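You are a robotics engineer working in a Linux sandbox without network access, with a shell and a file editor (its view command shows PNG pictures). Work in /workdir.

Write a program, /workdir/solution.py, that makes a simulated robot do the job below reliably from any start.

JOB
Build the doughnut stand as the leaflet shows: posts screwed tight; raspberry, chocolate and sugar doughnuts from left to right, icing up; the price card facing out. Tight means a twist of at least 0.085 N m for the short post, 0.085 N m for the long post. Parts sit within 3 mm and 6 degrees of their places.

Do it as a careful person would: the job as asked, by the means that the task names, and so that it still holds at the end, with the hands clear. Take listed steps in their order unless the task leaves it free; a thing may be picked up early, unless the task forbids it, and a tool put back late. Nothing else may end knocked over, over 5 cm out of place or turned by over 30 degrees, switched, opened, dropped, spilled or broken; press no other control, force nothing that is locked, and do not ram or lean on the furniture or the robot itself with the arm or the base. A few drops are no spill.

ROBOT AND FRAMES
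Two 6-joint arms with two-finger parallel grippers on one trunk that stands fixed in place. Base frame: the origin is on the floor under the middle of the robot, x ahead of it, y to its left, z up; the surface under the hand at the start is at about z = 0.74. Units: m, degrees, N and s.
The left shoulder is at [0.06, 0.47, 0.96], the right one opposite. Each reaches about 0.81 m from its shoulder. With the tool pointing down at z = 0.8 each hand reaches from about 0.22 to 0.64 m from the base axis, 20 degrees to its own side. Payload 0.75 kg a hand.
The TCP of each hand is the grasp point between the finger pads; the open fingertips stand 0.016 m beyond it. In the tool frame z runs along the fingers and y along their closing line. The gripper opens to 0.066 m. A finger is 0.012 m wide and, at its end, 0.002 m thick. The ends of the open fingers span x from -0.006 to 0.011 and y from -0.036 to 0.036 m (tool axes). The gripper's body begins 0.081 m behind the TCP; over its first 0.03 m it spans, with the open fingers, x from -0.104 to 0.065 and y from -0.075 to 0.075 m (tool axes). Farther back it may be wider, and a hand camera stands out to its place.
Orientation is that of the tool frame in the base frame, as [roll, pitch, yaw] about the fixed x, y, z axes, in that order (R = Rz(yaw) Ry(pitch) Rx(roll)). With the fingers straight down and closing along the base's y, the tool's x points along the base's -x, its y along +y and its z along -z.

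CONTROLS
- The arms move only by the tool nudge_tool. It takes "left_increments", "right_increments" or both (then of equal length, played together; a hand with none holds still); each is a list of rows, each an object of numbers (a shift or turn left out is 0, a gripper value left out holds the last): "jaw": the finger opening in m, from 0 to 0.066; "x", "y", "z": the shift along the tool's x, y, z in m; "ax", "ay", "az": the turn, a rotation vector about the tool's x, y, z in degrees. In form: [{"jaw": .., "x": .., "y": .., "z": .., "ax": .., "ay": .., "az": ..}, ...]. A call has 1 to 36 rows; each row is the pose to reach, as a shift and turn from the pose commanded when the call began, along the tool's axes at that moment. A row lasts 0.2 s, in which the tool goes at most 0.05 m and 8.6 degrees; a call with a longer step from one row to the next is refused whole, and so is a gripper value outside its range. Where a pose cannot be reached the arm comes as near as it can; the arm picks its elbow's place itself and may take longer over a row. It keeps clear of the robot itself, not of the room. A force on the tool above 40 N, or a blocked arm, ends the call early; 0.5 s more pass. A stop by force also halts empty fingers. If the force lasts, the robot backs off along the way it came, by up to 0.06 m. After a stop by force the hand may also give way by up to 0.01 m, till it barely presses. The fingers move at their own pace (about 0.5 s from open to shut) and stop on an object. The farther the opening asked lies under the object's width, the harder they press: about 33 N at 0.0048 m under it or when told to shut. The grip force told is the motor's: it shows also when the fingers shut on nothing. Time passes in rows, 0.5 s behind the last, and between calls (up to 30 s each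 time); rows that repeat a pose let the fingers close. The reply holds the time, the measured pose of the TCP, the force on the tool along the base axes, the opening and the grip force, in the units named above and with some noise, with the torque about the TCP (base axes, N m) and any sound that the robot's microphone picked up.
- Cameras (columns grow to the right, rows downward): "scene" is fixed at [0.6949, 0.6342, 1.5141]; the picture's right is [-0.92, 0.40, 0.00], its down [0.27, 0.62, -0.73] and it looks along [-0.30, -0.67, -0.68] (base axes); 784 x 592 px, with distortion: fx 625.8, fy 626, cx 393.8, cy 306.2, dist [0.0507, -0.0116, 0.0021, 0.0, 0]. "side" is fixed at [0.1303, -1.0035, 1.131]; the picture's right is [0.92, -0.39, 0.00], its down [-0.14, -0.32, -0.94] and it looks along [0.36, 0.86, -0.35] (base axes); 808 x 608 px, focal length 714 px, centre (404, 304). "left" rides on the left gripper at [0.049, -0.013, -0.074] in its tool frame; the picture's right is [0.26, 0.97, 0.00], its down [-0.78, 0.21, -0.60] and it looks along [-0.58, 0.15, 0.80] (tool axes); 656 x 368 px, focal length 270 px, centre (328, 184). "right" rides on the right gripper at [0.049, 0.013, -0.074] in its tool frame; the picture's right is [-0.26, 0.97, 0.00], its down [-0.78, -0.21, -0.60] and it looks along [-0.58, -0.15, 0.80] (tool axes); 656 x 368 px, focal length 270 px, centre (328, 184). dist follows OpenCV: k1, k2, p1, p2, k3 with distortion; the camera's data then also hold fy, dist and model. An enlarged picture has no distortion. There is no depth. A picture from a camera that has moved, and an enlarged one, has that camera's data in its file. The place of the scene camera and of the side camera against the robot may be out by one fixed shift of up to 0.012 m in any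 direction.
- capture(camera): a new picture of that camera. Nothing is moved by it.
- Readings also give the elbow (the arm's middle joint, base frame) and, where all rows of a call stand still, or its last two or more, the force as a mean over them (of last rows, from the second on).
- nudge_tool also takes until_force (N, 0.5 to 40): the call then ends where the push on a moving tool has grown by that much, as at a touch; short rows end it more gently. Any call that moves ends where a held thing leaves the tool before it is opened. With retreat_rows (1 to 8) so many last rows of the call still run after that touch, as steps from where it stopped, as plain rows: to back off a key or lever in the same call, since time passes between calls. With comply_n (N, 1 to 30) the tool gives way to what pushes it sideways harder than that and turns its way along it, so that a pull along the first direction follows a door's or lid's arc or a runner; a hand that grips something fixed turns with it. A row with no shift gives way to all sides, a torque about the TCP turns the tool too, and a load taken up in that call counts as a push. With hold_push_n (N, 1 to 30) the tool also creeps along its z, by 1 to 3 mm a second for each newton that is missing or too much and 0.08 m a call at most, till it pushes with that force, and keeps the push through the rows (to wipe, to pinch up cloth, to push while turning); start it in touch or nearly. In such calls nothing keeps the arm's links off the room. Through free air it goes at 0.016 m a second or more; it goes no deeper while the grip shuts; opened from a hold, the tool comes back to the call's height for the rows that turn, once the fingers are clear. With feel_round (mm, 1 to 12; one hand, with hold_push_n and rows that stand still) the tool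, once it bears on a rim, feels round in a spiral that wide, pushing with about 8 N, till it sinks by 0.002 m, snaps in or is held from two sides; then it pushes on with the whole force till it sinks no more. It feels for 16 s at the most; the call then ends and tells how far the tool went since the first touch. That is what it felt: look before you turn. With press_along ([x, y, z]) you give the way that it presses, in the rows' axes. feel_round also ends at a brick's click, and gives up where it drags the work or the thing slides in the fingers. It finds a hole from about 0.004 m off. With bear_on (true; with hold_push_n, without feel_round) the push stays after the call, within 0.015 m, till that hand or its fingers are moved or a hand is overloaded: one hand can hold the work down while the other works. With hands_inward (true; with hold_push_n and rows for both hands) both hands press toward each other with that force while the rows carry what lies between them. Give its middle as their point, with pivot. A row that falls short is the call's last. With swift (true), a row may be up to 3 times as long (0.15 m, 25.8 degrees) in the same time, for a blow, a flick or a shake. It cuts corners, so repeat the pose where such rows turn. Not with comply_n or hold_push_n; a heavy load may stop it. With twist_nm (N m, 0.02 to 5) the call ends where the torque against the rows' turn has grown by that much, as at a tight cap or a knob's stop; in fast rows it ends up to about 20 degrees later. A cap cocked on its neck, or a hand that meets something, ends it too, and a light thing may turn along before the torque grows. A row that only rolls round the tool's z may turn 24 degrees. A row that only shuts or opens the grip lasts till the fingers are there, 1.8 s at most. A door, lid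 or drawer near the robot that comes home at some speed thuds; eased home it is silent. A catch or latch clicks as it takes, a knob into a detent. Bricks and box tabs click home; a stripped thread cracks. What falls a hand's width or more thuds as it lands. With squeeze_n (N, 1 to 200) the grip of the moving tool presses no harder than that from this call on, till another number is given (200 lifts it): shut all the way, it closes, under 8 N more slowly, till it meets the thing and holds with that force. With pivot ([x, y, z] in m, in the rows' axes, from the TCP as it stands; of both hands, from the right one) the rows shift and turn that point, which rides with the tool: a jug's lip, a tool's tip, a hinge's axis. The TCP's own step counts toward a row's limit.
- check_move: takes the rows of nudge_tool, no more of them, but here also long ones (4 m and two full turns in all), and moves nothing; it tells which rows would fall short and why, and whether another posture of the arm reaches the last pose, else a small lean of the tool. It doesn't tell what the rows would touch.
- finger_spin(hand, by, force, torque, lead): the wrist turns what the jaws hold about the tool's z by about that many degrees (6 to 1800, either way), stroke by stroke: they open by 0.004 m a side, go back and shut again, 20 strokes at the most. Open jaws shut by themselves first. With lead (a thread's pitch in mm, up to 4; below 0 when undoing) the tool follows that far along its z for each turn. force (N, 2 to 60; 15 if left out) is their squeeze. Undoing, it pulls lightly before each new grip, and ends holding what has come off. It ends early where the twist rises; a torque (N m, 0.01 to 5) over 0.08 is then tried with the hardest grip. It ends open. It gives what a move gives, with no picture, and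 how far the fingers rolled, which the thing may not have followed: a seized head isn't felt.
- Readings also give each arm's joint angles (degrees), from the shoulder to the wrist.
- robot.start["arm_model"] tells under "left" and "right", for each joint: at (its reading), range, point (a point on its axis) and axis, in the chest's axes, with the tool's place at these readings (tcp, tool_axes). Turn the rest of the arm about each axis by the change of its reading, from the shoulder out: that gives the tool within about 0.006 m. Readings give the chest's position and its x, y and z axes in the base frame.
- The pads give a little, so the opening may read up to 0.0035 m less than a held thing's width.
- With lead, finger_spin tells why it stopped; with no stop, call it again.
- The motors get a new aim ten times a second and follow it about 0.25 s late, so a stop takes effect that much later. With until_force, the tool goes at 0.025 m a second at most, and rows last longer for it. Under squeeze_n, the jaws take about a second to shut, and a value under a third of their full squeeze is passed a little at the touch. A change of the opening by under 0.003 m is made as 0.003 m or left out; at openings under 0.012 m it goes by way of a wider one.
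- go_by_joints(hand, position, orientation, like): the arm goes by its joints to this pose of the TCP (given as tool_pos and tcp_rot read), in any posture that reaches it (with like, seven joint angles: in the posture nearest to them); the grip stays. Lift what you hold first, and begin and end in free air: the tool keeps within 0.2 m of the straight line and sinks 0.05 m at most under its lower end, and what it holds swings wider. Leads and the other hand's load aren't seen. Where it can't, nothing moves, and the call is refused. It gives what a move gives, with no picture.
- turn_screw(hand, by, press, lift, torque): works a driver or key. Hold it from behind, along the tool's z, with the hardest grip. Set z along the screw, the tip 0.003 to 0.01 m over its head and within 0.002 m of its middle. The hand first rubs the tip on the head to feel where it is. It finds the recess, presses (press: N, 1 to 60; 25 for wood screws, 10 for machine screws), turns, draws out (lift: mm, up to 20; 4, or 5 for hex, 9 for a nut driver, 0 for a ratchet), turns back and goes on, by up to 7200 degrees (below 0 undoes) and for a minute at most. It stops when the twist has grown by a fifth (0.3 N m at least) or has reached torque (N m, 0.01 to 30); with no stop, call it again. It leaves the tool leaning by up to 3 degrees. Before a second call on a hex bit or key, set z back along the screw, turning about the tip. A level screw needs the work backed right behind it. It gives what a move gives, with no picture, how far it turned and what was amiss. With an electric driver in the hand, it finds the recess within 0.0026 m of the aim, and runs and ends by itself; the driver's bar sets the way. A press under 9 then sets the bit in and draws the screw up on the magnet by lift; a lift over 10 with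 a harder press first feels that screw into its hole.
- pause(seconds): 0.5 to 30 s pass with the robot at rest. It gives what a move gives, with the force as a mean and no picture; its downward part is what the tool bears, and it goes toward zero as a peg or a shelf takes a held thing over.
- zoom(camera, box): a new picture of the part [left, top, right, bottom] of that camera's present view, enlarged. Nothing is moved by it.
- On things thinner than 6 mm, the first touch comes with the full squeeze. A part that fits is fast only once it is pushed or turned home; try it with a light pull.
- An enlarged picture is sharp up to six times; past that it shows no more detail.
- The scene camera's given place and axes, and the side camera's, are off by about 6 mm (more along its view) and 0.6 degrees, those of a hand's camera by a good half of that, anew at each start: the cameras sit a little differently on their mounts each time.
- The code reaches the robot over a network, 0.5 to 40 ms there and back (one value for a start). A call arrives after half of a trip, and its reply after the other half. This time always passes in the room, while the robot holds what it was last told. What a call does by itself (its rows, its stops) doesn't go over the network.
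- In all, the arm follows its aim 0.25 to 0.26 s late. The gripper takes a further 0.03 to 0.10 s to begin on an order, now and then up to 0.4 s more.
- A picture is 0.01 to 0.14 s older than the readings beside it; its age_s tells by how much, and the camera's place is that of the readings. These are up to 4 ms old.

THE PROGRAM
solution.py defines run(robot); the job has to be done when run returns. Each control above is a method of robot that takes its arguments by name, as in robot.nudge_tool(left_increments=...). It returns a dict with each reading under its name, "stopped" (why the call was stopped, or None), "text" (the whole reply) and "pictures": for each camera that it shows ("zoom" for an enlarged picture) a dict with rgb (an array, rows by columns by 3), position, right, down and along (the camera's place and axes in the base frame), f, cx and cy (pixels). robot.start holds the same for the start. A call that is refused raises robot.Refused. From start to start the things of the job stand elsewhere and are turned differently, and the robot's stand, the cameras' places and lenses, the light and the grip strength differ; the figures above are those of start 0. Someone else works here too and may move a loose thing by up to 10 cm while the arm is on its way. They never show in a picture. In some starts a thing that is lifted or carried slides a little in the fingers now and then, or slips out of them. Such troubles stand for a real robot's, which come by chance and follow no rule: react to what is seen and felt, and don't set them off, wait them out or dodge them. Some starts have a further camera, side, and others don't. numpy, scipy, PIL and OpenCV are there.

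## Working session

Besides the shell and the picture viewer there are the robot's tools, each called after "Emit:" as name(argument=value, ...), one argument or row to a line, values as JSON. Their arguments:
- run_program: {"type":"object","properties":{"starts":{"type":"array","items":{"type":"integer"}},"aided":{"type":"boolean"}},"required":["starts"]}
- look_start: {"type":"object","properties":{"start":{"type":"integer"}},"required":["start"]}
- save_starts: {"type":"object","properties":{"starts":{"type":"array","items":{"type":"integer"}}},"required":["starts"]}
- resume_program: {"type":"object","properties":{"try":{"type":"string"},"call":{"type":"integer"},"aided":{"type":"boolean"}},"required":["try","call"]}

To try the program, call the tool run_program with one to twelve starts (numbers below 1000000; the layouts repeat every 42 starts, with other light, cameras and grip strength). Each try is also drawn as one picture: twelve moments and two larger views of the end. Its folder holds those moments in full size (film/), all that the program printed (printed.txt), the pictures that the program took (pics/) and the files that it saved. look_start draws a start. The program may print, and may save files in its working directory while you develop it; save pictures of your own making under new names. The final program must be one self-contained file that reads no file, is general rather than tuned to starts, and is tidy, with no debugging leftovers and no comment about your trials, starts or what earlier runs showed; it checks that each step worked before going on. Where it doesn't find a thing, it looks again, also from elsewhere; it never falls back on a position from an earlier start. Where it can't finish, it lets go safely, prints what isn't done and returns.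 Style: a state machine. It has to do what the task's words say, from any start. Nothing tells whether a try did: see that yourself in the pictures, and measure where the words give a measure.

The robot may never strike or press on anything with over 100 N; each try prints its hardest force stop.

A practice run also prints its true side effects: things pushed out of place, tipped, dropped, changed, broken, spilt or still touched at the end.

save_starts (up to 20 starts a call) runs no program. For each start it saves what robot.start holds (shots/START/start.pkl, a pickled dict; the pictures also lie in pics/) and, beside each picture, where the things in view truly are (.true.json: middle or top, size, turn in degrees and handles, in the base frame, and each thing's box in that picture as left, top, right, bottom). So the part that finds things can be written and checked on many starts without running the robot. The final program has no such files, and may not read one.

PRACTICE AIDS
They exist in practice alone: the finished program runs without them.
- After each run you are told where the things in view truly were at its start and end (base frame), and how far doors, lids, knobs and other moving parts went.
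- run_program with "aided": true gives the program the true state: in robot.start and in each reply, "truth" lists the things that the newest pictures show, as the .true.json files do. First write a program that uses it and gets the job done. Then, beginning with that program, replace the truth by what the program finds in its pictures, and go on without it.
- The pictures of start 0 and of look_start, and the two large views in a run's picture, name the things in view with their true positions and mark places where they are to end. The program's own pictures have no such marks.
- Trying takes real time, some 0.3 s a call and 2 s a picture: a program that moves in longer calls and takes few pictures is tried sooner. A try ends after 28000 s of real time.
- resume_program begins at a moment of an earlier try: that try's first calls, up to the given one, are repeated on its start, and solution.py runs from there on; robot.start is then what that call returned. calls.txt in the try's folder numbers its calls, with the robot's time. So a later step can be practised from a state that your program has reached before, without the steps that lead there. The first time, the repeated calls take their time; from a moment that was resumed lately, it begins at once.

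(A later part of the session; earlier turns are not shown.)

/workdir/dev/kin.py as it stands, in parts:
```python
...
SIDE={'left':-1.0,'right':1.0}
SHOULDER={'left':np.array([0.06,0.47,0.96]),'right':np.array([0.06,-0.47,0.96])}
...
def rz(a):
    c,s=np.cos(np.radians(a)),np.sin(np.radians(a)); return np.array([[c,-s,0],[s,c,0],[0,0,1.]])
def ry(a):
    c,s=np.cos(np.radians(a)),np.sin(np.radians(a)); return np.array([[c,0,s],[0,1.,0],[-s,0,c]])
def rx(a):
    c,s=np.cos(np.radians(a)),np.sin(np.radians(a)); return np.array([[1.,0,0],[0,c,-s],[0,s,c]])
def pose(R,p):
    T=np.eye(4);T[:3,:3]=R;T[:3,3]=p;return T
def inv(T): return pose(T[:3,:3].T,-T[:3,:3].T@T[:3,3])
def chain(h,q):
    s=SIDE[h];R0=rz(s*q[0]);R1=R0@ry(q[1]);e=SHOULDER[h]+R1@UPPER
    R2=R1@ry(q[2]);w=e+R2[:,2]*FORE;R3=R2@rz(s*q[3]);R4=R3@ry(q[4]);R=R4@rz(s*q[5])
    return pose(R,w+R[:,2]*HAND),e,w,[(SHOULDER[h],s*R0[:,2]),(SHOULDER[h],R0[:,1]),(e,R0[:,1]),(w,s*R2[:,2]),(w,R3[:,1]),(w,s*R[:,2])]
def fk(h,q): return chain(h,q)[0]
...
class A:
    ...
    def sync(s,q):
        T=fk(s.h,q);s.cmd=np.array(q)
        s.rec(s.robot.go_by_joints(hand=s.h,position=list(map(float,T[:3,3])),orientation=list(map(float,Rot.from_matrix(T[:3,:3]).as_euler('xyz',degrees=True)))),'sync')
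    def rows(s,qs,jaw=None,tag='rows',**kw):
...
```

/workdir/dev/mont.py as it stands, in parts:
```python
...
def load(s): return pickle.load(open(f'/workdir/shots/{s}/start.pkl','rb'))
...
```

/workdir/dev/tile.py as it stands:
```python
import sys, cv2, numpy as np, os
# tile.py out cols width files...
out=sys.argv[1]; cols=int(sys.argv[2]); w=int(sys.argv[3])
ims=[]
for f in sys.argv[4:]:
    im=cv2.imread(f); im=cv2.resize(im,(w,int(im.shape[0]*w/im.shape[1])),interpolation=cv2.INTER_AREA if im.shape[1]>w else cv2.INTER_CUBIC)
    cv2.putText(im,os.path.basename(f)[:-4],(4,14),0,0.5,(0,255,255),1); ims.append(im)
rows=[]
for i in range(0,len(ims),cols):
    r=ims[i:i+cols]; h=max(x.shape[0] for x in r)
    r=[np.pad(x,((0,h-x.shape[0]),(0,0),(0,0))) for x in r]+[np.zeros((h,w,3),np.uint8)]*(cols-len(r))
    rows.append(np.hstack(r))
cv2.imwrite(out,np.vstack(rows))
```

Emit:
run_program(
  starts=[0,5],
  aided=true,
)

```text
start 0: the program ran to its end; ended at 243 s after 274 calls; force stops 0; side effects: none; picture: runs/005_start0/film.png
truly, at the start (base frame, m): marble stand base middle [0.43, -0.06, 0.762], turned -79.0 degrees; price card middle [0.292, 0.256, 0.775], turned -67.0 degrees; slate disc middle [0.318, 0.363, 0.744], turned -24.0 degrees; mini raspberry doughnut middle [0.407, -0.419, 0.756], turned 86.0 degrees; mini raspberry doughnut middle [0.653, -0.346, 0.75], turned 78.0 degrees; mini raspberry doughnut middle [0.283, -0.552, 0.754], turned -113.0 degrees; slate disc middle [0.572, 0.033, 0.744], turned 9.0 degrees; mini chocolate doughnut middle [0.322, -0.436, 0.756], turned 80.0 degrees; mini chocolate doughnut middle [0.497, -0.34, 0.756], turned -6.0 degrees; mini chocolate doughnut middle [0.486,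 -0.509, 0.756], turned 61.0 degrees; mini chocolate doughnut middle [0.412, -0.334, 0.756], turned 128.0 degrees; slate disc middle [0.289, 0.062, 0.744], turned -77.0 degrees; mini sugar doughnut middle [0.401, -0.503, 0.756], turned -165.0 degrees; mini sugar doughnut middle [0.57, -0.515, 0.756], turned -98.0 degrees; mini sugar doughnut middle [0.491, -0.424, 0.756], turned -31.0 degrees; short post middle [0.433, 0.268, 0.79], turned -83.0 degrees
truly, at the end (base frame, m): marble stand base middle [0.43, -0.06, 0.762], turned -79.0 degrees; price card middle [0.292, 0.256, 0.775], turned -67.0 degrees; slate disc middle [0.318, 0.363, 0.744], turned -24.0 degrees; mini raspberry doughnut middle [0.407, -0.419, 0.756], turned 86.0 degrees; mini raspberry doughnut middle [0.653, -0.346, 0.75], turned 78.0 degrees; mini raspberry doughnut middle [0.283, -0.552, 0.754], turned -113.0 degrees; slate disc middle [0.572, 0.033, 0.744], turned 9.0 degrees; mini chocolate doughnut middle [0.322, -0.436, 0.756], turned 80.0 degrees; mini chocolate doughnut middle [0.497, -0.34, 0.756], turned -6.0 degrees; mini chocolate doughnut middle [0.486, -0.509, 0.756], turned 61.0 degrees; mini chocolate doughnut middle [0.412, -0.334, 0.756], turned 128.0 degrees; slate disc middle [0.289, 0.062, 0.744], turned -77.0 degrees; mini sugar doughnut middle [0.401, -0.503, 0.756], turned -165.0 degrees; mini sugar doughnut middle [0.57, -0.515, 0.756], turned -98.0 degrees; mini sugar doughnut middle [0.491, -0.424, 0.756], turned -31.0 degrees; short post middle [0.433, 0.268, 0.79], turned -83.0 degrees

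start 5: the program ran to its end; ended at 250 s after 274 calls; force stops 0; side effects: none; picture: runs/005_start5/film.png
truly, at the start (base frame, m): marble stand base middle [0.427, 0.074, 0.762], turned -59.0 degrees; price card middle [0.357, 0.316, 0.775], turned -105.0 degrees; slate disc middle [0.513, 0.502, 0.744], turned 26.0 degrees; mini raspberry doughnut middle [0.472, -0.222, 0.756], turned 90.0 degrees; mini raspberry doughnut middle [0.706, -0.252, 0.752], turned -166.0 degrees; mini raspberry doughnut middle [0.399, -0.4, 0.75], turned -65.0 degrees; slate disc middle [0.411, 0.495, 0.744], turned -145.0 degrees; mini chocolate doughnut middle [0.387, -0.223, 0.756], turned -69.0 degrees; mini chocolate doughnut middle [0.557, -0.137, 0.756], turned -2.0 degrees; mini chocolate doughnut middle [0.557, -0.307, 0.756], turned 65.0 degrees; mini chocolate doughnut middle [0.472, -0.137, 0.756], turned 132.0 degrees; slate disc middle [0.615, 0.152, 0.744], turned 87.0 degrees; mini sugar doughnut middle [0.472, -0.307, 0.756], turned -161.0 degrees; mini sugar doughnut middle [0.688, -0.355, 0.754], turned -101.0 degrees; mini sugar doughnut middle [0.557, -0.222, 0.756], turned -27.0 degrees; short post middle [0.606, 0.375, 0.79], turned -91.0 degrees
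truly, at the end (base frame, m): marble stand base middle [0.427, 0.074, 0.762], turned -59.0 degrees; price card middle [0.357, 0.316, 0.775], turned -105.0 degrees; slate disc middle [0.513, 0.502, 0.744], turned 26.0 degrees; mini raspberry doughnut middle [0.472, -0.222, 0.756], turned 90.0 degrees; mini raspberry doughnut middle [0.706, -0.252, 0.752], turned -166.0 degrees; mini raspberry doughnut middle [0.399, -0.4, 0.75], turned -65.0 degrees; slate disc middle [0.411, 0.495, 0.744], turned -145.0 degrees; mini chocolate doughnut middle [0.387, -0.223, 0.756], turned -69.0 degrees; mini chocolate doughnut middle [0.557, -0.137, 0.756], turned -2.0 degrees; mini chocolate doughnut middle [0.557, -0.307, 0.756], turned 65.0 degrees; mini chocolate doughnut middle [0.472, -0.137, 0.756], turned 132.0 degrees; slate disc middle [0.615, 0.152, 0.744], turned 87.0 degrees; mini sugar doughnut middle [0.472, -0.307, 0.756], turned -161.0 degrees; mini sugar doughnut middle [0.688, -0.355, 0.754], turned -101.0 degrees; mini sugar doughnut middle [0.557, -0.222, 0.756], turned -27.0 degrees; short post middle [0.606, 0.375, 0.79], turned -91.0 degrees
```

```bash
cd /workdir; ls runs/*; 
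```

```text
runs/003_start0:
calls.txt
film
film.png
pics
printed.txt
solution.py

runs/004_start0:
calls.txt
film
film.png
pics
printed.txt
solution.py

runs/005_start0:
calls.txt
film
film.png
log.pkl
pics
printed.txt
solution.py

runs/005_start5:
calls.txt
film
film.png
log.pkl
pics
printed.txt
solution.py
```

```bash
cd /workdir && cat > dev/an1.py <<'EOF'
import pickle,sys,numpy as np
sys.path.insert(0,'dev')
from kin import *
np.set_printoptions(precision=2,suppress=True,linewidth=200)
log=pickle.load(open('runs/005_start0/log.pkl','rb'))
H=[l for l in log if l['tag']=='hyst']
for l in H[:17]+H[34:51]: print(l['cmd']-H[0]['cmd'] if 0 else '', l['q']-l['cmd'], l['r'][l['h']+'_force'])
for run in ('005_start0','005_start5'):
    log=pickle.load(open(f'runs/{run}/log.pkl','rb'))
    H=[l for l in log if l['tag']=='hyst']
    for i in range(0,len(H),17):
        g=H[i:i+17];e=np.array([l['q']-l['cmd'] for l in g])
        print(g[0]['h'],g[-1]['cmd'].round(0),'mid',(e[4]+e[12])/2,'band',np.abs(e[4]-e[12])/2,'big',np.abs(e[15]-e[16])/2)
    print([ (fk(l['h'],l['q'])[:3,3]-l['r'][l['h']+'_tool_pos'])*1000 for l in H[::17]])
    k=0
    for l in log:
        if l['tag']=='cal' and k<40:
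            cv2.imwrite(f'out/c{k:02d}.png',l['pic']['rgb'][:,:,::-1]);k+=1
    break
EOF
python3 dev/an1.py; python3 dev/tile.py out/a.png 3 560 out/c0[0-5].png out/c1[6-9].png out/c2[0-1].png
```

```text
 [-0.35  0.83  0.87 -0.03  0.1  -0.49] [-1.6, 2.3, -0.9]
 [-0.22  1.29  1.15 -0.37 -0.18  0.05] [0.4, 0.3, -2.2]
 [-0.34  1.38  1.13 -0.26 -0.17 -0.28] [-0.1, 0.5, -2.9]
 [-0.29  1.34  1.21 -0.36 -0.19 -0.37] [1.0, 0.1, -2.0]
 [-0.17  1.44  1.05 -0.35  0.02  0.1 ] [0.7, -0.8, -2.2]
 [0.35 0.95 0.56 0.01 0.02 0.23] [0.0, -1.3, -0.3]
 [0.29 0.17 0.17 0.2  0.03 0.24] [-0.3, -0.5, 0.7]
 [ 0.17  0.31  0.1   0.36 -0.02 -0.01] [0.2, -0.5, 0.4]
 [0.19 0.28 0.09 0.29 0.14 0.21] [0.4, -0.9, 2.0]
 [ 0.44  0.17  0.13  0.12 -0.07  0.24] [0.4, -0.3, 2.3]
 [ 0.41  0.24  0.23  0.21 -0.02  0.46] [0.1, -0.9, 2.2]
 [ 0.22  0.23  0.1   0.33  0.12 -0.05] [0.1, -1.1, 0.5]
 [0.4  0.5  0.05 0.11 0.16 0.31] [-0.4, 0.7, 0.7]
 [-0.4   1.42  1.2   0.08 -0.3  -0.72] [-0.7, 0.4, -2.3]
 [-0.29  1.51  0.86 -0.22  0.08 -0.22] [-0.2, -0.1, -1.8]
 [-0.45  1.53  1.07 -0.08 -0.13 -0.56] [0.7, 0.9, -1.6]
 [ 0.17  0.33 -0.1   0.25  0.35  0.31] [0.1, -0.7, 1.8]
 [-0.2   2.22  0.74 -0.47 -0.19  0.15] [3.2, -3.3, -1.5]
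 [-0.32  2.31  0.92 -0.28  0.34  0.01] [0.3, 0.7, -2.3]
 [-0.3   2.19  1.13 -0.17  0.08 -0.14] [-0.1, -1.3, -2.2]
 [-0.32  2.41  0.64  0.08  0.51 -0.23] [0.4, 0.0, -1.2]
 [-0.12  2.21  1.04 -0.34  0.03  0.06] [1.0, -3.1, -1.5]
 [ 0.37  1.7   0.47 -0.19  0.5   0.53] [-0.7, 1.2, -0.3]
 [ 0.34  0.76 -0.37 -0.02  0.83  0.49] [-0.3, -0.1, 2.1]
 [ 0.28  0.61 -0.04  0.12  0.5   0.33] [0.9, -0.1, 0.6]
 [ 0.47  0.59  0.13 -0.17  0.23  0.45] [-0.3, -0.5, 1.4]
 [ 0.39  0.38  0.54 -0.03 -0.14  0.4 ] [0.0, -1.1, 1.2]
 [ 0.37  0.61 -0.01  0.16  0.5   0.38] [0.1, -0.4, 2.3]
 [ 0.37  0.64 -0.23  0.13  0.63  0.42] [0.2, -0.7, 1.1]
 [0.38 0.44 0.29 0.02 0.16 0.55] [0.4, -0.7, 2.1]
 [-0.14  1.86  0.63 -0.2   0.4  -0.28] [0.8, -1.5, -0.8]
 [-0.27  2.07  1.14  0.09 -0.05 -0.62] [0.0, 0.1, -2.0]
 [-0.13  2.22  1.13 -0.23  0.05 -0.29] [0.5, -0.3, -2.5]
 [ 0.04  0.61 -0.06  0.56  0.59 -0.23] [-0.2, 0.1, 1.3]
left [ 43.  12. 102.   0.  66.  -0.] mid [ 0.12  0.97  0.55 -0.12  0.09  0.21] band [0.29 0.47 0.5  0.23 0.07 0.1 ] big [0.31 0.6  0.59 0.17 0.24 0.43]
left [54. 55. 31.  0. 93.  0.] mid [-0.07  1.56  0.48  0.12  0.07 -0.16] band [0.32 1.08 0.61 0.16 0.64 0.39] big [0.08 0.96 0.29 0.14 0.45 0.35]
left [56. 43. 60.  0. 47. -0.] mid [ 0.13  1.33  0.66 -0.16  0.09  0.3 ] band [0.25 0.89 0.38 0.18 0.06 0.24] big [0.08 0.8  0.59 0.39 0.27 0.03]
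right [ 43.  12. 102.   0.  66.  -0.] mid [ 0.12  0.9   0.63 -0.15 -0.1   0.17] band [0.28 0.62 0.4  0.05 0.09 0.24] big [0.12 0.67 0.51 0.28 0.16 0.27]
right [54. 55. 31.  0. 93.  0.] mid [ 0.04  1.79  0.08 -0.09  0.48 -0.07] band [0.2  1.07 0.49 0.26 0.36 0.23] big [0.02 1.08 0.06 0.25 0.18 0.37]
right [56. 43. 60.  0. 47. -0.] mid [ 0.01  1.34  0.64 -0.07  0.27 -0.  ] band [0.29 1.12 0.06 0.11 0.37 0.59] big [0.09 0.9  0.45 0.07 0.19 0.43]
[array([0.05, 0.03, 0.03]), array([ 0.07, -0.  ,  0.04]), array([ 0.03, -0.05,  0.  ]), array([0.04, 0.03, 0.01]), array([-0.01,  0.16, -0.05]), array([-0.02,  0.11, -0.01])]
```

View /workdir/out/a.png

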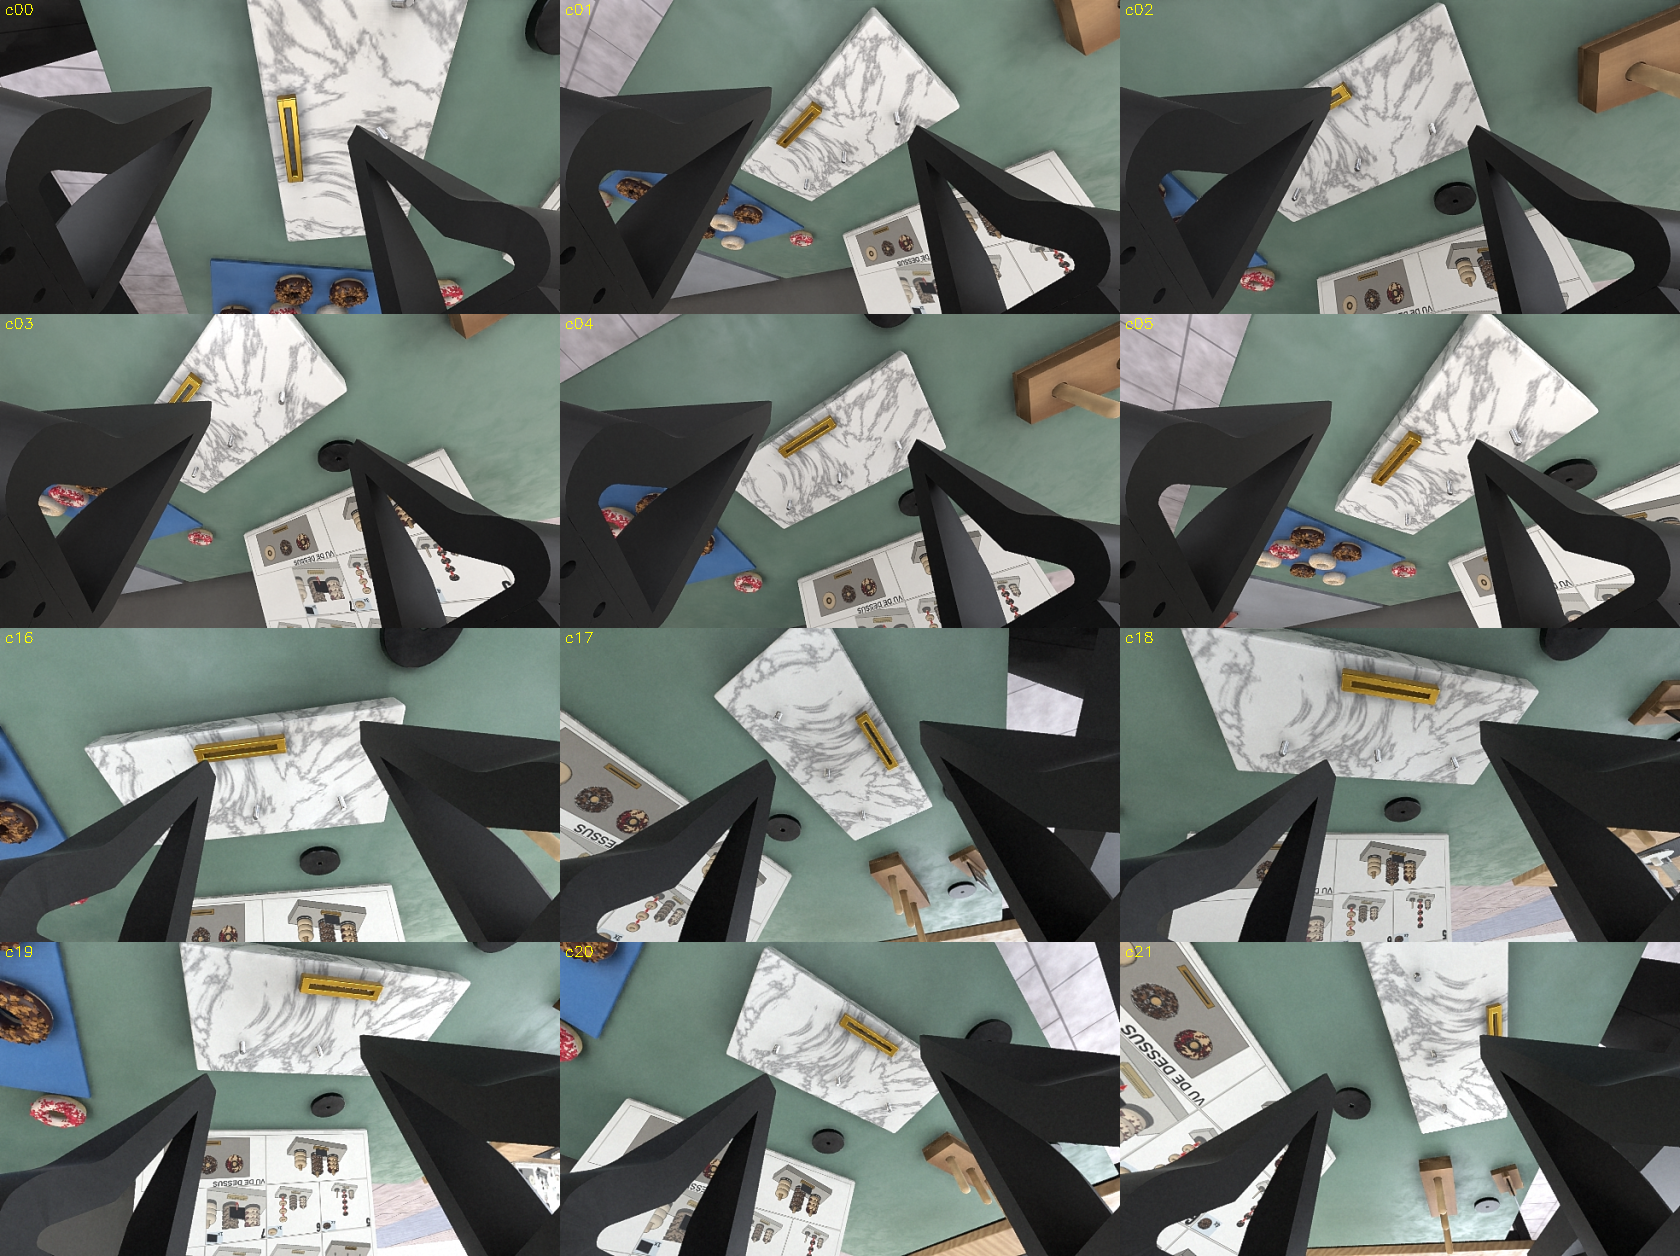

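```bash
cd /workdir && cat > dev/vis0.py <<'EOF'
import numpy as np, cv2, json
from kin import *
from scipy.optimize import least_squares
from scipy.ndimage import map_coordinates
def loadpic(f):
    j=json.load(open(f[:-4]+'.json'));j['rgb']=cv2.imread(f)[:,:,::-1].copy();return j
def campose(p):
    R=np.array([p['right'],p['down'],p['along']]).T;u,_,v=np.linalg.svd(R);return pose(u@v,p['position'])
def proj(p,C,P):
    X=(np.asarray(P,float)-C[:3,3])@C[:3,:3];return X[...,:2]/X[...,2:]*p['f']+[p['cx']-.5,p['cy']-.5]
def ray(p,C,uv):
    uv=np.asarray(uv,float);d=np.concatenate([(uv-[p['cx']-.5,p['cy']-.5])/p['f'],np.ones(uv.shape[:-1]+(1,))],-1);return d@C[:3,:3].T
def onz(p,C,uv,z):
    d=ray(p,C,uv);return C[:3,3]+d*((z-C[2,3])/d[...,2:])
def upd(C,x): return C@pose(Rot.from_rotvec(x[:3]).as_matrix(),x[3:6])
HX,HY=.135,.065
def edgefit(p,C,th=.025,rngs=(40,20,8,4,3),free=False,bev=.0006):
    im=cv2.GaussianBlur(p['rgb'].astype(np.float32),(0,0),.7);s=im.sum(2)+30
    g=(im[...,1]-im[...,0]*.75-im[...,2]*.25)/s*3;lum=s/3
    for rg in rngs:
        P=[];Q=[];N=[];B=[]
        for ax,sg in((0,1),(0,-1),(1,1),(1,-1)):
            h=(HX,HY);t=np.linspace(-h[1-ax]+.008,h[1-ax]-.008,40);bot=C[ax,3]*sg>h[ax]
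            X=np.zeros((40,3));X[:,ax]=sg*(h[ax]-bev);X[:,1-ax]=t;X[:,2]=-th+bev if bot else -bev
            u=proj(p,C,X);d=u[-1]-u[0];n=np.array([d[1],-d[0]])/np.linalg.norm(d);o=X[20].copy();o[ax]+=sg*.001
            if (proj(p,C,o)-u[20])@n<0:n=-n
            k=np.arange(-rg-4,rg+4.01,.5);U=u[:,None]+k[None,:,None]*n
            G=map_coordinates(g,[U[...,1],U[...,0]],order=1,cval=np.nan);Lm=map_coordinates(lum,[U[...,1],U[...,0]],order=1,cval=np.nan)
            for i in range(40):
                dg=G[i,8:-8]*0+G[i,11:-5]-G[i,5:-11];ok=(G[i,14:-2]>.09)&(G[i,2:-14]<.06)&(Lm[i,2:-14]>70)&(Lm[i,14:-2]>25)
                dg=np.where(ok,dg,0);dg=np.nan_to_num(dg);j=dg.argmax()
                if dg[j]<.05:continue
                dl=np.nan_to_num(Lm[i,7:-9]-Lm[i,9:-7]);a=max(j-3,1);b=min(j+4,len(dl)-1)
                if b<=a: continue
                j=a+dl[a:b].argmax();den=dl[j-1]-2*dl[j]+dl[j+1];o=np.clip(.5*(dl[j-1]-dl[j+1])/den,-1,1) if den<0 else 0
                P.append(X[i]);Q.append(u[i]+n*(k[8+j]+o*.5));N.append(n);B.append(bot)
        P,Q,N,B=map(np.array,(P,Q,N,B))
        def res(x):
            PP=P.copy()
            if free:PP[B,2]-=x[6]
            return np.r_[((proj(p,upd(C,x),PP)-Q)*N).sum(1),x[:3]*3,x[3:]*20]
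        r=least_squares(res,np.zeros(7),loss='cauchy',f_scale=max(rg/8,.4),x_scale=[1,1,1,.2,.2,.2,.2]);C=upd(C,r.x);th+=r.x[6]*free
    return C,th,len(P),np.median(np.abs(r.fun[:len(P)]))
def rect(p,C,s=2000,m=.01):
    x=np.arange(-HX-m,HX+m,1/s);y=np.arange(HY+m,-HY-m,-1/s);X=np.stack(np.broadcast_arrays(x[None],y[:,None],0),-1);u=proj(p,C,X).astype(np.float32)
    return cv2.remap(p['rgb'],u[...,0],u[...,1],cv2.INTER_CUBIC),X
EOF
cat > dev/an2.py <<'EOF'
import pickle,sys
sys.path.insert(0,'dev')
from vis0 import *
np.set_printoptions(precision=2,suppress=True,linewidth=200)
B=pose(rz(-79),[.43,-.06,.765]);ims=[];cs=[]
for f in('012','007'):
    p=loadpic(f'runs/003_start0/pics/{f}_zoom.png');C0=inv(B)@campose(p)
    C,th,n,e=edgefit(p,C0,free=True,rngs=(70,40,20,8,4,3));print(th,n,e,(C-C0)[:3,3]*1000);ims.append(rect(p,C)[0]);cs.append((p,C))
pickle.dump(cs,open('dev/ref0.pkl','wb'))
# stud tops / feet, slot corners (pixel positions read off the zooms)
def tri(uvs):
    A=np.zeros((3,3));b=np.zeros(3)
    for (p,C),uv in zip(cs,uvs):
        d=ray(p,C,uv);d/=np.linalg.norm(d);M=np.eye(3)-np.outer(d,d);A+=M;b+=M@C[:3,3]
    return np.linalg.solve(A,b)*1000
k=784/808
for a,b in(((985.5,1192),(560.5,240)),((1080,1294),(424,166)),((1183.5,1406),(304,101))):
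    print(tri([((a[0]-808)*k,(a[1]-1061)*k),b]))
cv2.imwrite('out/a.png',cv2.resize(np.vstack(ims)[:,:,::-1],None,fx=2,fy=2,interpolation=cv2.INTER_CUBIC))
EOF
python3 dev/an2.py
```

```text
0.024763129665525012 155 0.06821281068625493 [8.15 4.75 3.41]
0.025912369268649246 91 0.12077627039902239 [20.36 -8.15  3.68]
[85.75 22.09 17.38]
[-0.08 22.09 17.36]
[-85.29  22.11  17.35]
```

View /workdir/out/a.png

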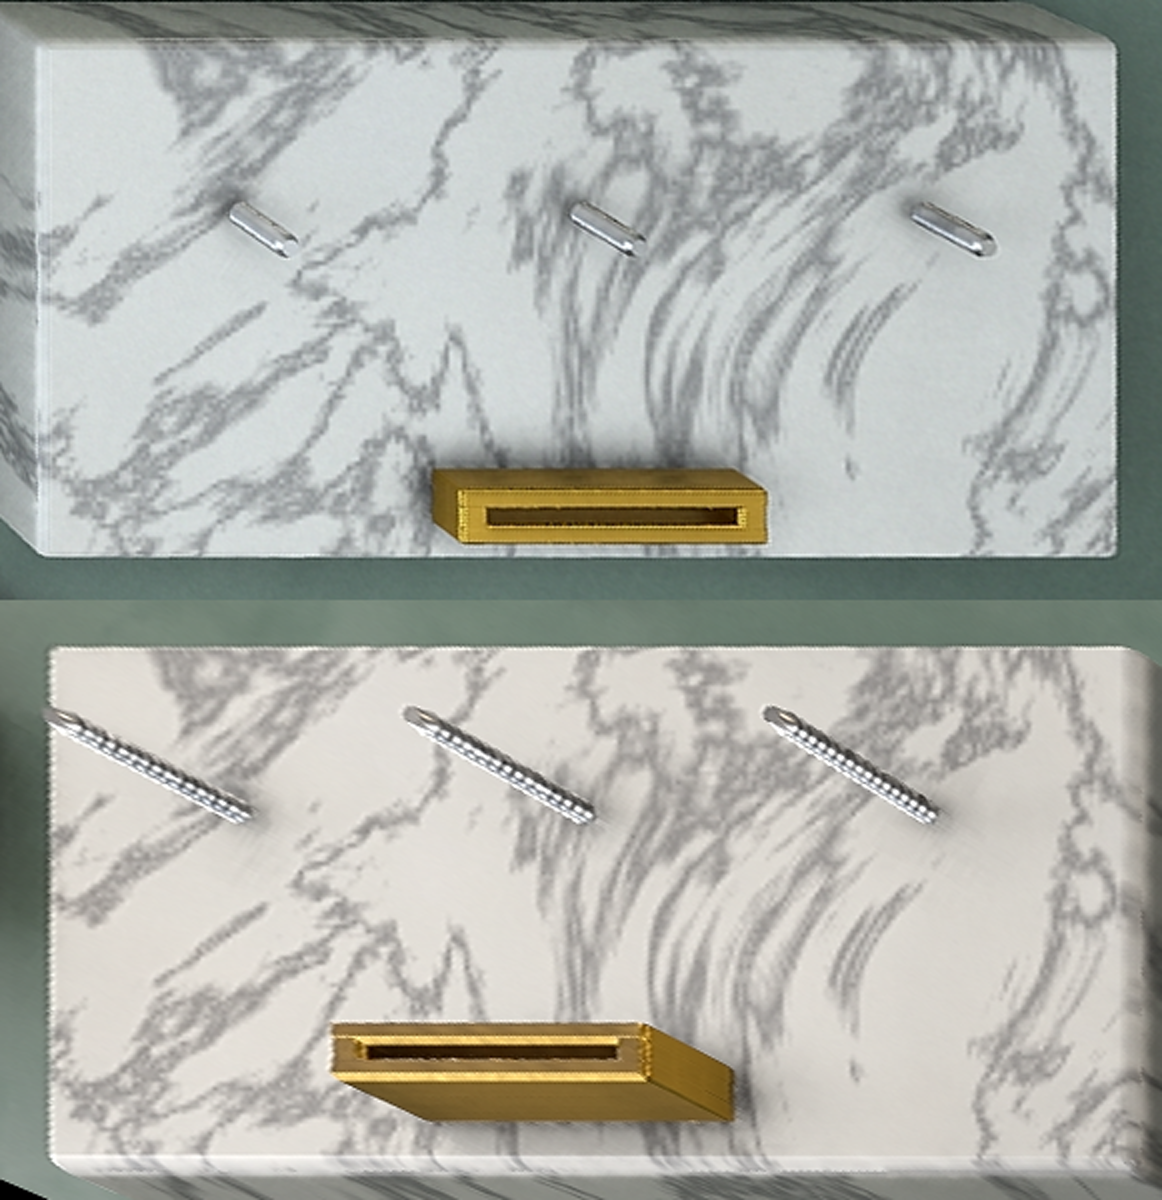

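```bash
cd /workdir && cat >> dev/vis0.py <<'EOF'
def hp(im):
    g=np.log(cv2.cvtColor(im,cv2.COLOR_RGB2GRAY).astype(np.float32)+20);return cv2.GaussianBlur(g,(0,0),1.0)-cv2.GaussianBlur(g,(0,0),8)
def register(p,C,ref,rngs=(50,10,4),w=20):
    Rf=hp(ref[0]);X=ref[1]
    for rg in rngs:
        im,_=rect(p,C);I=np.pad(hp(im),rg);P=[];Q=[];dark=cv2.cvtColor(im,cv2.COLOR_RGB2GRAY)<85
        for y in range(24+w,Rf.shape[0]-24-w+1,w):
            for x in range(24+w,Rf.shape[1]-24-w+1,w):
                c=X[y,x]
                if abs(c[0])<.056 and c[1]<-.028: continue
                if min(np.hypot(c[0]-k*.085-.005,c[1]-.019) for k in(-1,0,1))<.018: continue
                t=Rf[y-w:y+w+1,x-w:x+w+1]
                if t.std()<.02 or (rg<20 and dark[y-w:y+w+1,x-w:x+w+1].any()):continue
                m=cv2.matchTemplate(I[y-w:y+w+1+2*rg,x-w:x+w+1+2*rg],t,cv2.TM_CCOEFF_NORMED);_,v,_,(i,j)=cv2.minMaxLoc(m)
                if v<.7 or not(0<i<2*rg and 0<j<2*rg):continue
                n=m[j-1:j+2,i-1:i+2];Hh=np.array([[n[1,0]-2*n[1,1]+n[1,2],(n[2,2]+n[0,0]-n[0,2]-n[2,0])/4],[0,n[0,1]-2*n[1,1]+n[2,1]]]);Hh[1,0]=Hh[0,1]
                o=-np.linalg.solve(Hh,[(n[1,2]-n[1,0])/2,(n[2,1]-n[0,1])/2])
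                if np.abs(o).max()>1.5:continue
                P.append(c);Q.append(proj(p,C,c+np.array([i-rg+o[0],-(j-rg+o[1]),0])/2000))
        if len(P)<8:return C,0,9
        P,Q=np.array(P),np.array(Q)
        for fs in ((8,2) if rg>20 else (.3,)):
            r=least_squares(lambda x:np.r_[(proj(p,upd(C,x),P)-Q).ravel(),x[:3]*1,x[3:]*10],np.zeros(6),loss='cauchy',f_scale=fs,x_scale=[1,1,1,.2,.2,.2]);C=upd(C,r.x)
    return C,len(P),np.median(np.abs(r.fun[:-6]))
EOF
cat > dev/an3.py <<'EOF'
import pickle,sys
sys.path.insert(0,'dev')
from vis0 import *
np.set_printoptions(precision=2,suppress=True,linewidth=200)
p,C=pickle.load(open('dev/ref0.pkl','rb'))[0];ref=rect(p,C)
sift=cv2.SIFT_create(contrastThreshold=.015);kr,dr=sift.detectAndCompute(cv2.cvtColor(ref[0],cv2.COLOR_RGB2GRAY),None)
out={}
for run,B in(('005_start0',pose(rz(-79),[.43,-.06,.766])),('005_start5',pose(rz(-59),[.427,.074,.766]))):
    log=pickle.load(open(f'runs/{run}/log.pkl','rb'));res=[]
    for l in log:
        if 'pic' not in l:continue
        p=l['pic'];C0=inv(B)@campose(p);im,X=rect(p,C0,m=.04)
        k,d=sift.detectAndCompute(cv2.cvtColor(im,cv2.COLOR_RGB2GRAY),None);ms=[a for a,b in cv2.BFMatcher().knnMatch(d,dr,k=2) if a.distance<.8*b.distance]
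        if len(ms)<8: print('few');continue
        P=np.array([ref[1][int(round(kr[m.trainIdx].pt[1])),int(round(kr[m.trainIdx].pt[0]))] for m in ms]);Q=proj(p,C0,[X[int(round(k[m.queryIdx].pt[1])),int(round(k[m.queryIdx].pt[0]))] for m in ms])
        H,inl=cv2.findHomography(P[:,:2],Q,cv2.RANSAC,2.);inl=inl[:,0]>0
        r=least_squares(lambda x:np.r_[(proj(p,upd(C0,x),P[inl])-Q[inl]).ravel(),x[:3]*5,x[3:]*50],np.zeros(6));C,n,e=register(p,upd(C0,r.x),ref,(10,4))
        T=fk(l['h'],l['q']);M=inv(T)@campose(p);Tt=B@C@inv(M)
        res.append(dict(h=l['h'],tag=l['tag'],q=l['q'],cmd=l['cmd'],C=C,M=M,n=n,B=B,pic=p))
        if run=='005_start0' and (l['tag']=='cal' or len(res)<17):print(l['h'][0],l['tag'],l['q'].round(0),n,round(e,2),'dp',(Tt-T)[:3,3]*1000,'dr',rz(SIDE[l['h']]*l['q'][0]).T@Rot.from_matrix(Tt[:3,:3]@T[:3,:3].T).as_rotvec(degrees=True))
    out[run]=res
pickle.dump(out,open('dev/reg1.pkl','wb'))
EOF
python3 dev/an3.py
```

```text
l cal [ 58.  59.  33.  -0.  90. -41.] 97 0.04 dp [-0.41  0.82  0.24] dr [ 1.25  0.28 -2.47]
l cal [57. 25. 85.  0. 57.  7.] 185 0.02 dp [-1.48  0.96  0.93] dr [ 1.35  0.25 -2.78]
l cal [56. 46. 51.  0. 85. 26.] 142 0.03 dp [-0.13 -0.71  0.7 ] dr [ 0.76  0.17 -2.57]
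l play [56. 46. 50.  0. 85. 26.] 144 0.03 dp [ 0.1  -1.03  0.82] dr [ 0.77  0.2  -2.56]
l play [55. 46. 50. -0. 85. 26.] 138 0.03 dp [-0.17 -0.7   0.81] dr [ 0.75  0.18 -2.56]
l play [55. 48. 50. -0. 85. 26.] 134 0.03 dp [ 0.05 -0.74  0.42] dr [ 0.7   0.17 -2.57]
l play [55. 46. 50.  0. 85. 26.] 139 0.02 dp [ 0.15 -0.77  1.34] dr [ 0.76  0.07 -2.54]
l play [55. 46. 50.  0. 85. 26.] 138 0.03 dp [-0.32 -0.77  0.97] dr [ 0.73  0.23 -2.55]
l play [55. 46. 50. -0. 85. 26.] 138 0.03 dp [-0.07 -0.86  0.77] dr [ 0.75  0.19 -2.55]
l play [55. 46. 50.  0. 85. 26.] 138 0.03 dp [-0.12 -0.92  0.55] dr [ 0.79  0.16 -2.55]
l play [55. 46. 50. -0. 85. 26.] 136 0.03 dp [ 0.01 -0.77  0.63] dr [ 0.74  0.19 -2.57]
l play [55. 46. 50.  0. 85. 26.] 138 0.03 dp [ 0.   -0.75  0.65] dr [ 0.76  0.17 -2.56]
l play [55. 46. 50. -0. 85. 26.] 138 0.03 dp [ 0.15 -0.53  0.73] dr [ 0.76  0.19 -2.56]
l play [55. 46. 50. -0. 85. 26.] 136 0.03 dp [-0.12 -0.71  0.62] dr [ 0.72  0.23 -2.55]
l play [55. 46. 50.  0. 85. 26.] 140 0.03 dp [-0.15 -1.05  0.67] dr [ 0.78  0.18 -2.55]
l cal [51. 27. 80. -0. 60.  6.] 128 0.02 dp [-0.93  0.54  1.22] dr [ 1.29  0.25 -2.73]
l cal [61. 44. 46. -0. 92. 27.] 178 0.03 dp [-0.44 -1.19  0.47] dr [ 0.75  0.23 -2.44]
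l cal [60. 32. 82. -0. 53.  1.] 160 0.04 dp [-1.84  1.06  0.75] dr [ 1.39  0.31 -2.81]
l cal [ 50.  29.  78.  -0.  61. -16.] 176 0.03 dp [-1.35  0.93  1.24] dr [ 1.44  0.27 -2.71]
l cal [ 57.  20. 104.  -0.  28. -15.] 182 0.04 dp [-3.22  2.16  0.58] dr [ 1.95  0.29 -2.75]
l cal [58. 36. 78. -0. 52. -9.] 160 0.03 dp [-1.83  1.38  0.43] dr [ 1.48  0.31 -2.77]
l cal [ 56.  32.  86.  -0.  35. -11.] 139 0.04 dp [-3.35  1.52  0.28] dr [ 1.97  0.28 -2.69]
l cal [58. 29. 83.  0. 56. -5.] 174 0.03 dp [-1.73  1.15  0.55] dr [ 1.39  0.33 -2.77]
l cal [58. 52. 42. -0. 72. -3.] 126 0.03 dp [-1.73  0.25  0.03] dr [ 1.56  0.29 -2.48]
l cal [ 57.  50.  39.   0.  93. -26.] 168 0.02 dp [-0.4   0.08  0.46] dr [ 1.08  0.33 -2.46]
l cal [ 54.  29.  79.  -0.  58. -20.] 194 0.03 dp [-1.32  1.38  0.92] dr [ 1.53  0.31 -2.7 ]
l cal [ 54.  58.  32.   0.  92. -67.] 103 0.03 dp [0.28 1.12 0.52] dr [ 1.37  0.19 -2.47]
l cal [52. 29. 81. -0. 58. -3.] 165 0.03 dp [-1.28  0.8   1.1 ] dr [ 1.37  0.27 -2.76]
r cal [56. 38. 69. -0. 75. 34.] 112 0.04 dp [-5.71  4.31 -3.29] dr [ 1.05 -2.03 -3.33]
r cal [ 43.  25.  79.   0.  78. -42.] 196 0.03 dp [-2.04  3.02 -3.18] dr [ 1.08 -1.9  -3.29]
r cal [51. 23. 92.  0. 52.  9.] 158 0.04 dp [-3.56  3.49 -1.63] dr [ 1.63 -1.97 -3.4 ]
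r cal [ 44.  15. 100.   0.  52.   6.] 153 0.03 dp [-2.87  2.81 -1.53] dr [ 1.68 -1.94 -3.37]
r cal [ 47.  22.  79.   0.  80. -14.] 187 0.03 dp [-3.19  2.89 -2.97] dr [ 1.17 -1.91 -3.21]
r cal [ 38.  43.  45.  -0.  94. -65.] 164 0.03 dp [-1.71  2.2  -3.51] dr [ 1.12 -1.9  -3.01]
r cal [ 48.  -7. 126.   0.  33. -20.] 181 0.03 dp [-2.48  3.06  0.95] dr [ 2.24 -1.96 -3.14]
r cal [ 52.   8. 120.  -0.  23.  14.] 168 0.03 dp [-2.62  3.28 -0.25] dr [ 2.2  -1.97 -3.3 ]
r cal [ 43.  45.  57.   0.  80. -27.] 91 0.04 dp [-2.27  2.3  -3.54] dr [ 1.04 -1.97 -3.27]
r cal [49. 45. 51.  0. 87. 77.] 133 0.03 dp [-6.29  4.33 -3.13] dr [ 0.99 -1.99 -3.15]
r cal [ 46.  20.  91.   0.  71. -14.] 176 0.03 dp [-3.25  3.46 -2.71] dr [ 1.03 -1.93 -3.41]
r cal [ 45.  42.  50.  -0.  89. -93.] 128 0.03 dp [-1.96  4.16 -2.96] dr [ 1.07 -1.88 -3.1 ]
r cal [ 49.  17. 113.  -1.  22. -15.] 133 0.04 dp [-1.22  2.84 -0.23] dr [ 2.13 -1.99 -3.3 ]
r cal [51. 24. 88. -0. 69. -8.] 157 0.03 dp [-3.85  3.9  -3.04] dr [ 1.1  -1.96 -3.43]
r cal [48. 53. 36. -0. 92. 76.] 117 0.04 dp [-6.19  3.45 -3.25] dr [ 1.1  -2.   -3.05]
r cal [52. 36. 56. -0. 91. 49.] 179 0.02 dp [-6.01  3.88 -2.86] dr [ 1.09 -1.99 -3.07]
```

```bash
cd /workdir && cat > dev/an4.py <<'EOF'
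import pickle,sys
sys.path.insert(0,'dev')
from vis0 import *
np.set_printoptions(precision=2,suppress=True,linewidth=200)
out=pickle.load(open('dev/reg1.pkl','rb'))
def grav(h,q):
    T,e,w,ax=chain(h,q);S=SHOULDER[h]
    ms=[((S+e)/2,.8,1),((e+w)/2,.8,2),(w+T[:3,2]*.08,.8,5)]
    return np.array([sum(m*a@np.cross(c-p,[0,0,-9.81]) for c,m,l in ms if l>=j) for j,(p,a) in enumerate(ax)])
for run,res in out.items():
  for h in('left','right'):
    D=[d for d in res if d['h']==h and d['n']>40 and d['tag']=='cal'];M=D[0]['M'];B0=D[0]['B']
    if run=='005_start0':print(h,np.mean([d['M'][:3,3] for d in D],0)*1000,np.std([d['M'][:3,3] for d in D],0)*1000,'\n',(Rot.from_matrix([d['M'][:3,:3] for d in D]).mean().as_matrix().T*10000).round())
    for mode in('off','off+g','off+g+cam','off+g+cam+tilt'):
        def f(x):
            r=[]
            B=B0@pose(rz(x[0]),[x[1]/1000,x[2]/1000,x[3]/1000])
            if 'tilt' in mode:B=B@pose(rx(x[20])@ry(x[21]),[0,0,0])
            for d in D:
                q=d['q']+x[4:10]
                if '+g' in mode:q=q+grav(h,d['q'])*np.r_[0,x[10],x[11],x[12],x[13],0]
                MM=upd(M,np.r_[np.radians(x[14:17]),x[17:20]/1000]) if 'cam' in mode else M
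                E=inv(B@d['C']@inv(MM))@fk(h,q);r.append(np.r_[E[:3,3]*1000/.3,Rot.from_matrix(E[:3,:3]).as_rotvec(degrees=True)/.1])
            return np.r_[np.ravel(r),x/np.r_[1,1,1,1,[3]*6,[1]*4,[.4]*3,[3]*3,2,2]]
        r=least_squares(f,np.zeros(22));e=r.fun[:-22].reshape(-1,6)*[.3,.3,.3,.1,.1,.1]
        print(run,h,mode,len(D),'rms',e.std(0),'\n     B',r.x[:4],'off',r.x[4:10],'g',r.x[10:14],'cam',r.x[14:20],r.x[20:])
EOF
python3 dev/an4.py
```

```text
left [ 47.7  -13.57 -73.85] [0.23 0.41 0.2 ] 
 [[ 2565.  9665.   -10.]
 [-7753.  2051. -5973.]
 [-5771.  1540.  8020.]]
005_start0 left off 16 rms [0.69 0.66 0.32 0.12 0.1  0.04] 
     B [-0.29 -0.47 -0.17 -4.46] off [ 0.42 -0.06  0.87 -1.12 -0.58 -2.31] g [0. 0. 0. 0.] cam [0. 0. 0. 0. 0. 0.] [0. 0.]
005_start0 left off+g 16 rms [0.57 0.64 0.21 0.1  0.15 0.04] 
     B [-0.3  -0.2  -0.05 -2.02] off [ 0.41 -0.6   1.9  -1.11 -0.27 -2.34] g [ 0.06 -0.4   0.19  1.25] cam [0. 0. 0. 0. 0. 0.] [0. 0.]
005_start0 left off+g+cam 16 rms [0.13 0.25 0.18 0.06 0.05 0.04] 
     B [-0.09 -0.46 -0.19  0.31] off [ 0.36 -0.06  1.14 -1.11 -0.54 -2.14] g [ 0.03 -0.27  0.05  0.18] cam [ 0.36  0.01  0.07 -0.82  1.4  -4.53] [0. 0.]
005_start0 left off+g+cam+tilt 16 rms [0.11 0.19 0.16 0.04 0.04 0.03] 
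     B [ 0.03 -0.47 -0.21  0.07] off [ 0.26  0.04  0.73 -0.94 -0.57 -2.14] g [ 0.02 -0.14  0.05  0.18] cam [ 0.38 -0.08  0.   -0.79  1.56 -4.43] [-0.26 -0.09]
right [ 48.56  13.37 -73.93] [0.32 0.28 0.15] 
 [[-2557.  9668.    -6.]
 [-7746. -2053. -5982.]
 [-5784. -1525.  8014.]]
005_start0 right off 16 rms [0.67 0.74 0.3  0.14 0.08 0.03] 
     B [ 0.08 -4.92  6.57  4.22] off [ 0.21  0.32 -0.76  1.03 -1.57  3.15] g [0. 0. 0. 0.] cam [0. 0. 0. 0. 0. 0.] [0. 0.]
005_start0 right off+g 16 rms [0.65 0.72 0.31 0.13 0.09 0.04] 
     B [ 0.09 -5.34  7.13  2.25] off [ 0.21  0.92 -0.79  1.03 -1.79  3.13] g [-0.05  0.    0.12 -0.43] cam [0. 0. 0. 0. 0. 0.] [0. 0.]
005_start0 right off+g+cam 16 rms [0.13 0.27 0.17 0.07 0.05 0.03] 
     B [ 0.79 -3.96  5.41  1.93] off [ 0.27  0.02 -0.32  1.08 -1.72  2.41] g [ 0.01 -0.04  0.11  0.1 ] cam [ 0.05 -0.07  0.05 -2.22 -1.95  1.33] [0. 0.]
005_start0 right off+g+cam+tilt 16 rms [0.17 0.22 0.14 0.08 0.05 0.02] 
     B [ 0.83 -2.58  3.59 -0.97] off [ 0.34  0.44 -0.42  0.98 -1.42  2.47] g [ 0.03 -0.08  0.14 -0.04] cam [ 0.11 -0.11  0.02 -2.18 -0.86  0.01] [-0.49 -0.5 ]
005_start5 left off 16 rms [2.1  2.09 0.53 0.21 0.14 0.06] 
     B [-1.99  0.    0.23 -6.48] off [ 0.86 -0.73  2.1  -1.48 -2.55  1.11] g [0. 0. 0. 0.] cam [0. 0. 0. 0. 0. 0.] [0. 0.]
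005_start5 left off+g 16 rms [2.08 1.87 0.5  0.18 0.32 0.06] 
     B [-2.06  2.47  0.75 -4.02] off [ 0.85 -0.81  4.78 -1.46 -1.88  1.01] g [ 0.06 -1.14  0.03  3.03] cam [0. 0. 0. 0. 0. 0.] [0. 0.]
005_start5 left off+g+cam 16 rms [0.2  0.2  0.19 0.05 0.06 0.05] 
     B [-0.67  1.21  0.34  0.63] off [ 0.89 -0.45  1.21 -1.52 -1.58  2.42] g [ 0.03 -0.23  0.01  0.45] cam [ 0.4   0.06  0.03 -2.2  -1.54 -6.44] [0. 0.]
005_start5 left off+g+cam+tilt 16 rms [0.16 0.23 0.13 0.04 0.05 0.03] 
     B [-0.58  0.92  0.27 -0.06] off [ 0.79 -0.27  1.03 -1.35 -1.57  2.36] g [ 0.03 -0.19 -0.    0.33] cam [ 0.41  0.04  0.02 -2.2  -1.19 -6.89] [-0.2   0.08]
005_start5 right off 16 rms [0.91 1.59 0.68 0.14 0.07 0.13] 
     B [-0.46 -1.27  2.61 -1.14] off [-1.13 -1.05  0.89  3.01  0.83 -0.24] g [0. 0. 0. 0.] cam [0. 0. 0. 0. 0. 0.] [0. 0.]
005_start5 right off+g 16 rms [0.77 1.5  0.63 0.14 0.17 0.13] 
     B [-0.46 -1.44  2.98  0.22] off [-1.13 -1.16  0.23  3.01  0.91 -0.22] g [0.01 0.1  0.07 1.51] cam [0. 0. 0. 0. 0. 0.] [0. 0.]
005_start5 right off+g+cam 16 rms [0.23 0.36 0.2  0.06 0.1  0.04] 
     B [-0.62 -0.45  0.81  0.61] off [-1.17 -0.33  0.22  2.6   0.87  0.05] g [ 0.   -0.05  0.08  0.03] cam [ 0.15  0.37  0.27  0.34 -0.29 -6.82] [0. 0.]
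005_start5 right off+g+cam+tilt 16 rms [0.1  0.14 0.21 0.05 0.04 0.02] 
     B [-0.42 -0.13  0.17  0.1 ] off [-1.   -0.38  0.37  2.36  1.    0.02] g [ 0.02 -0.1   0.04 -0.03] cam [ 0.1   0.19  0.13  0.45  0.11 -7.1 ] [ 0.04 -0.5 ]
```

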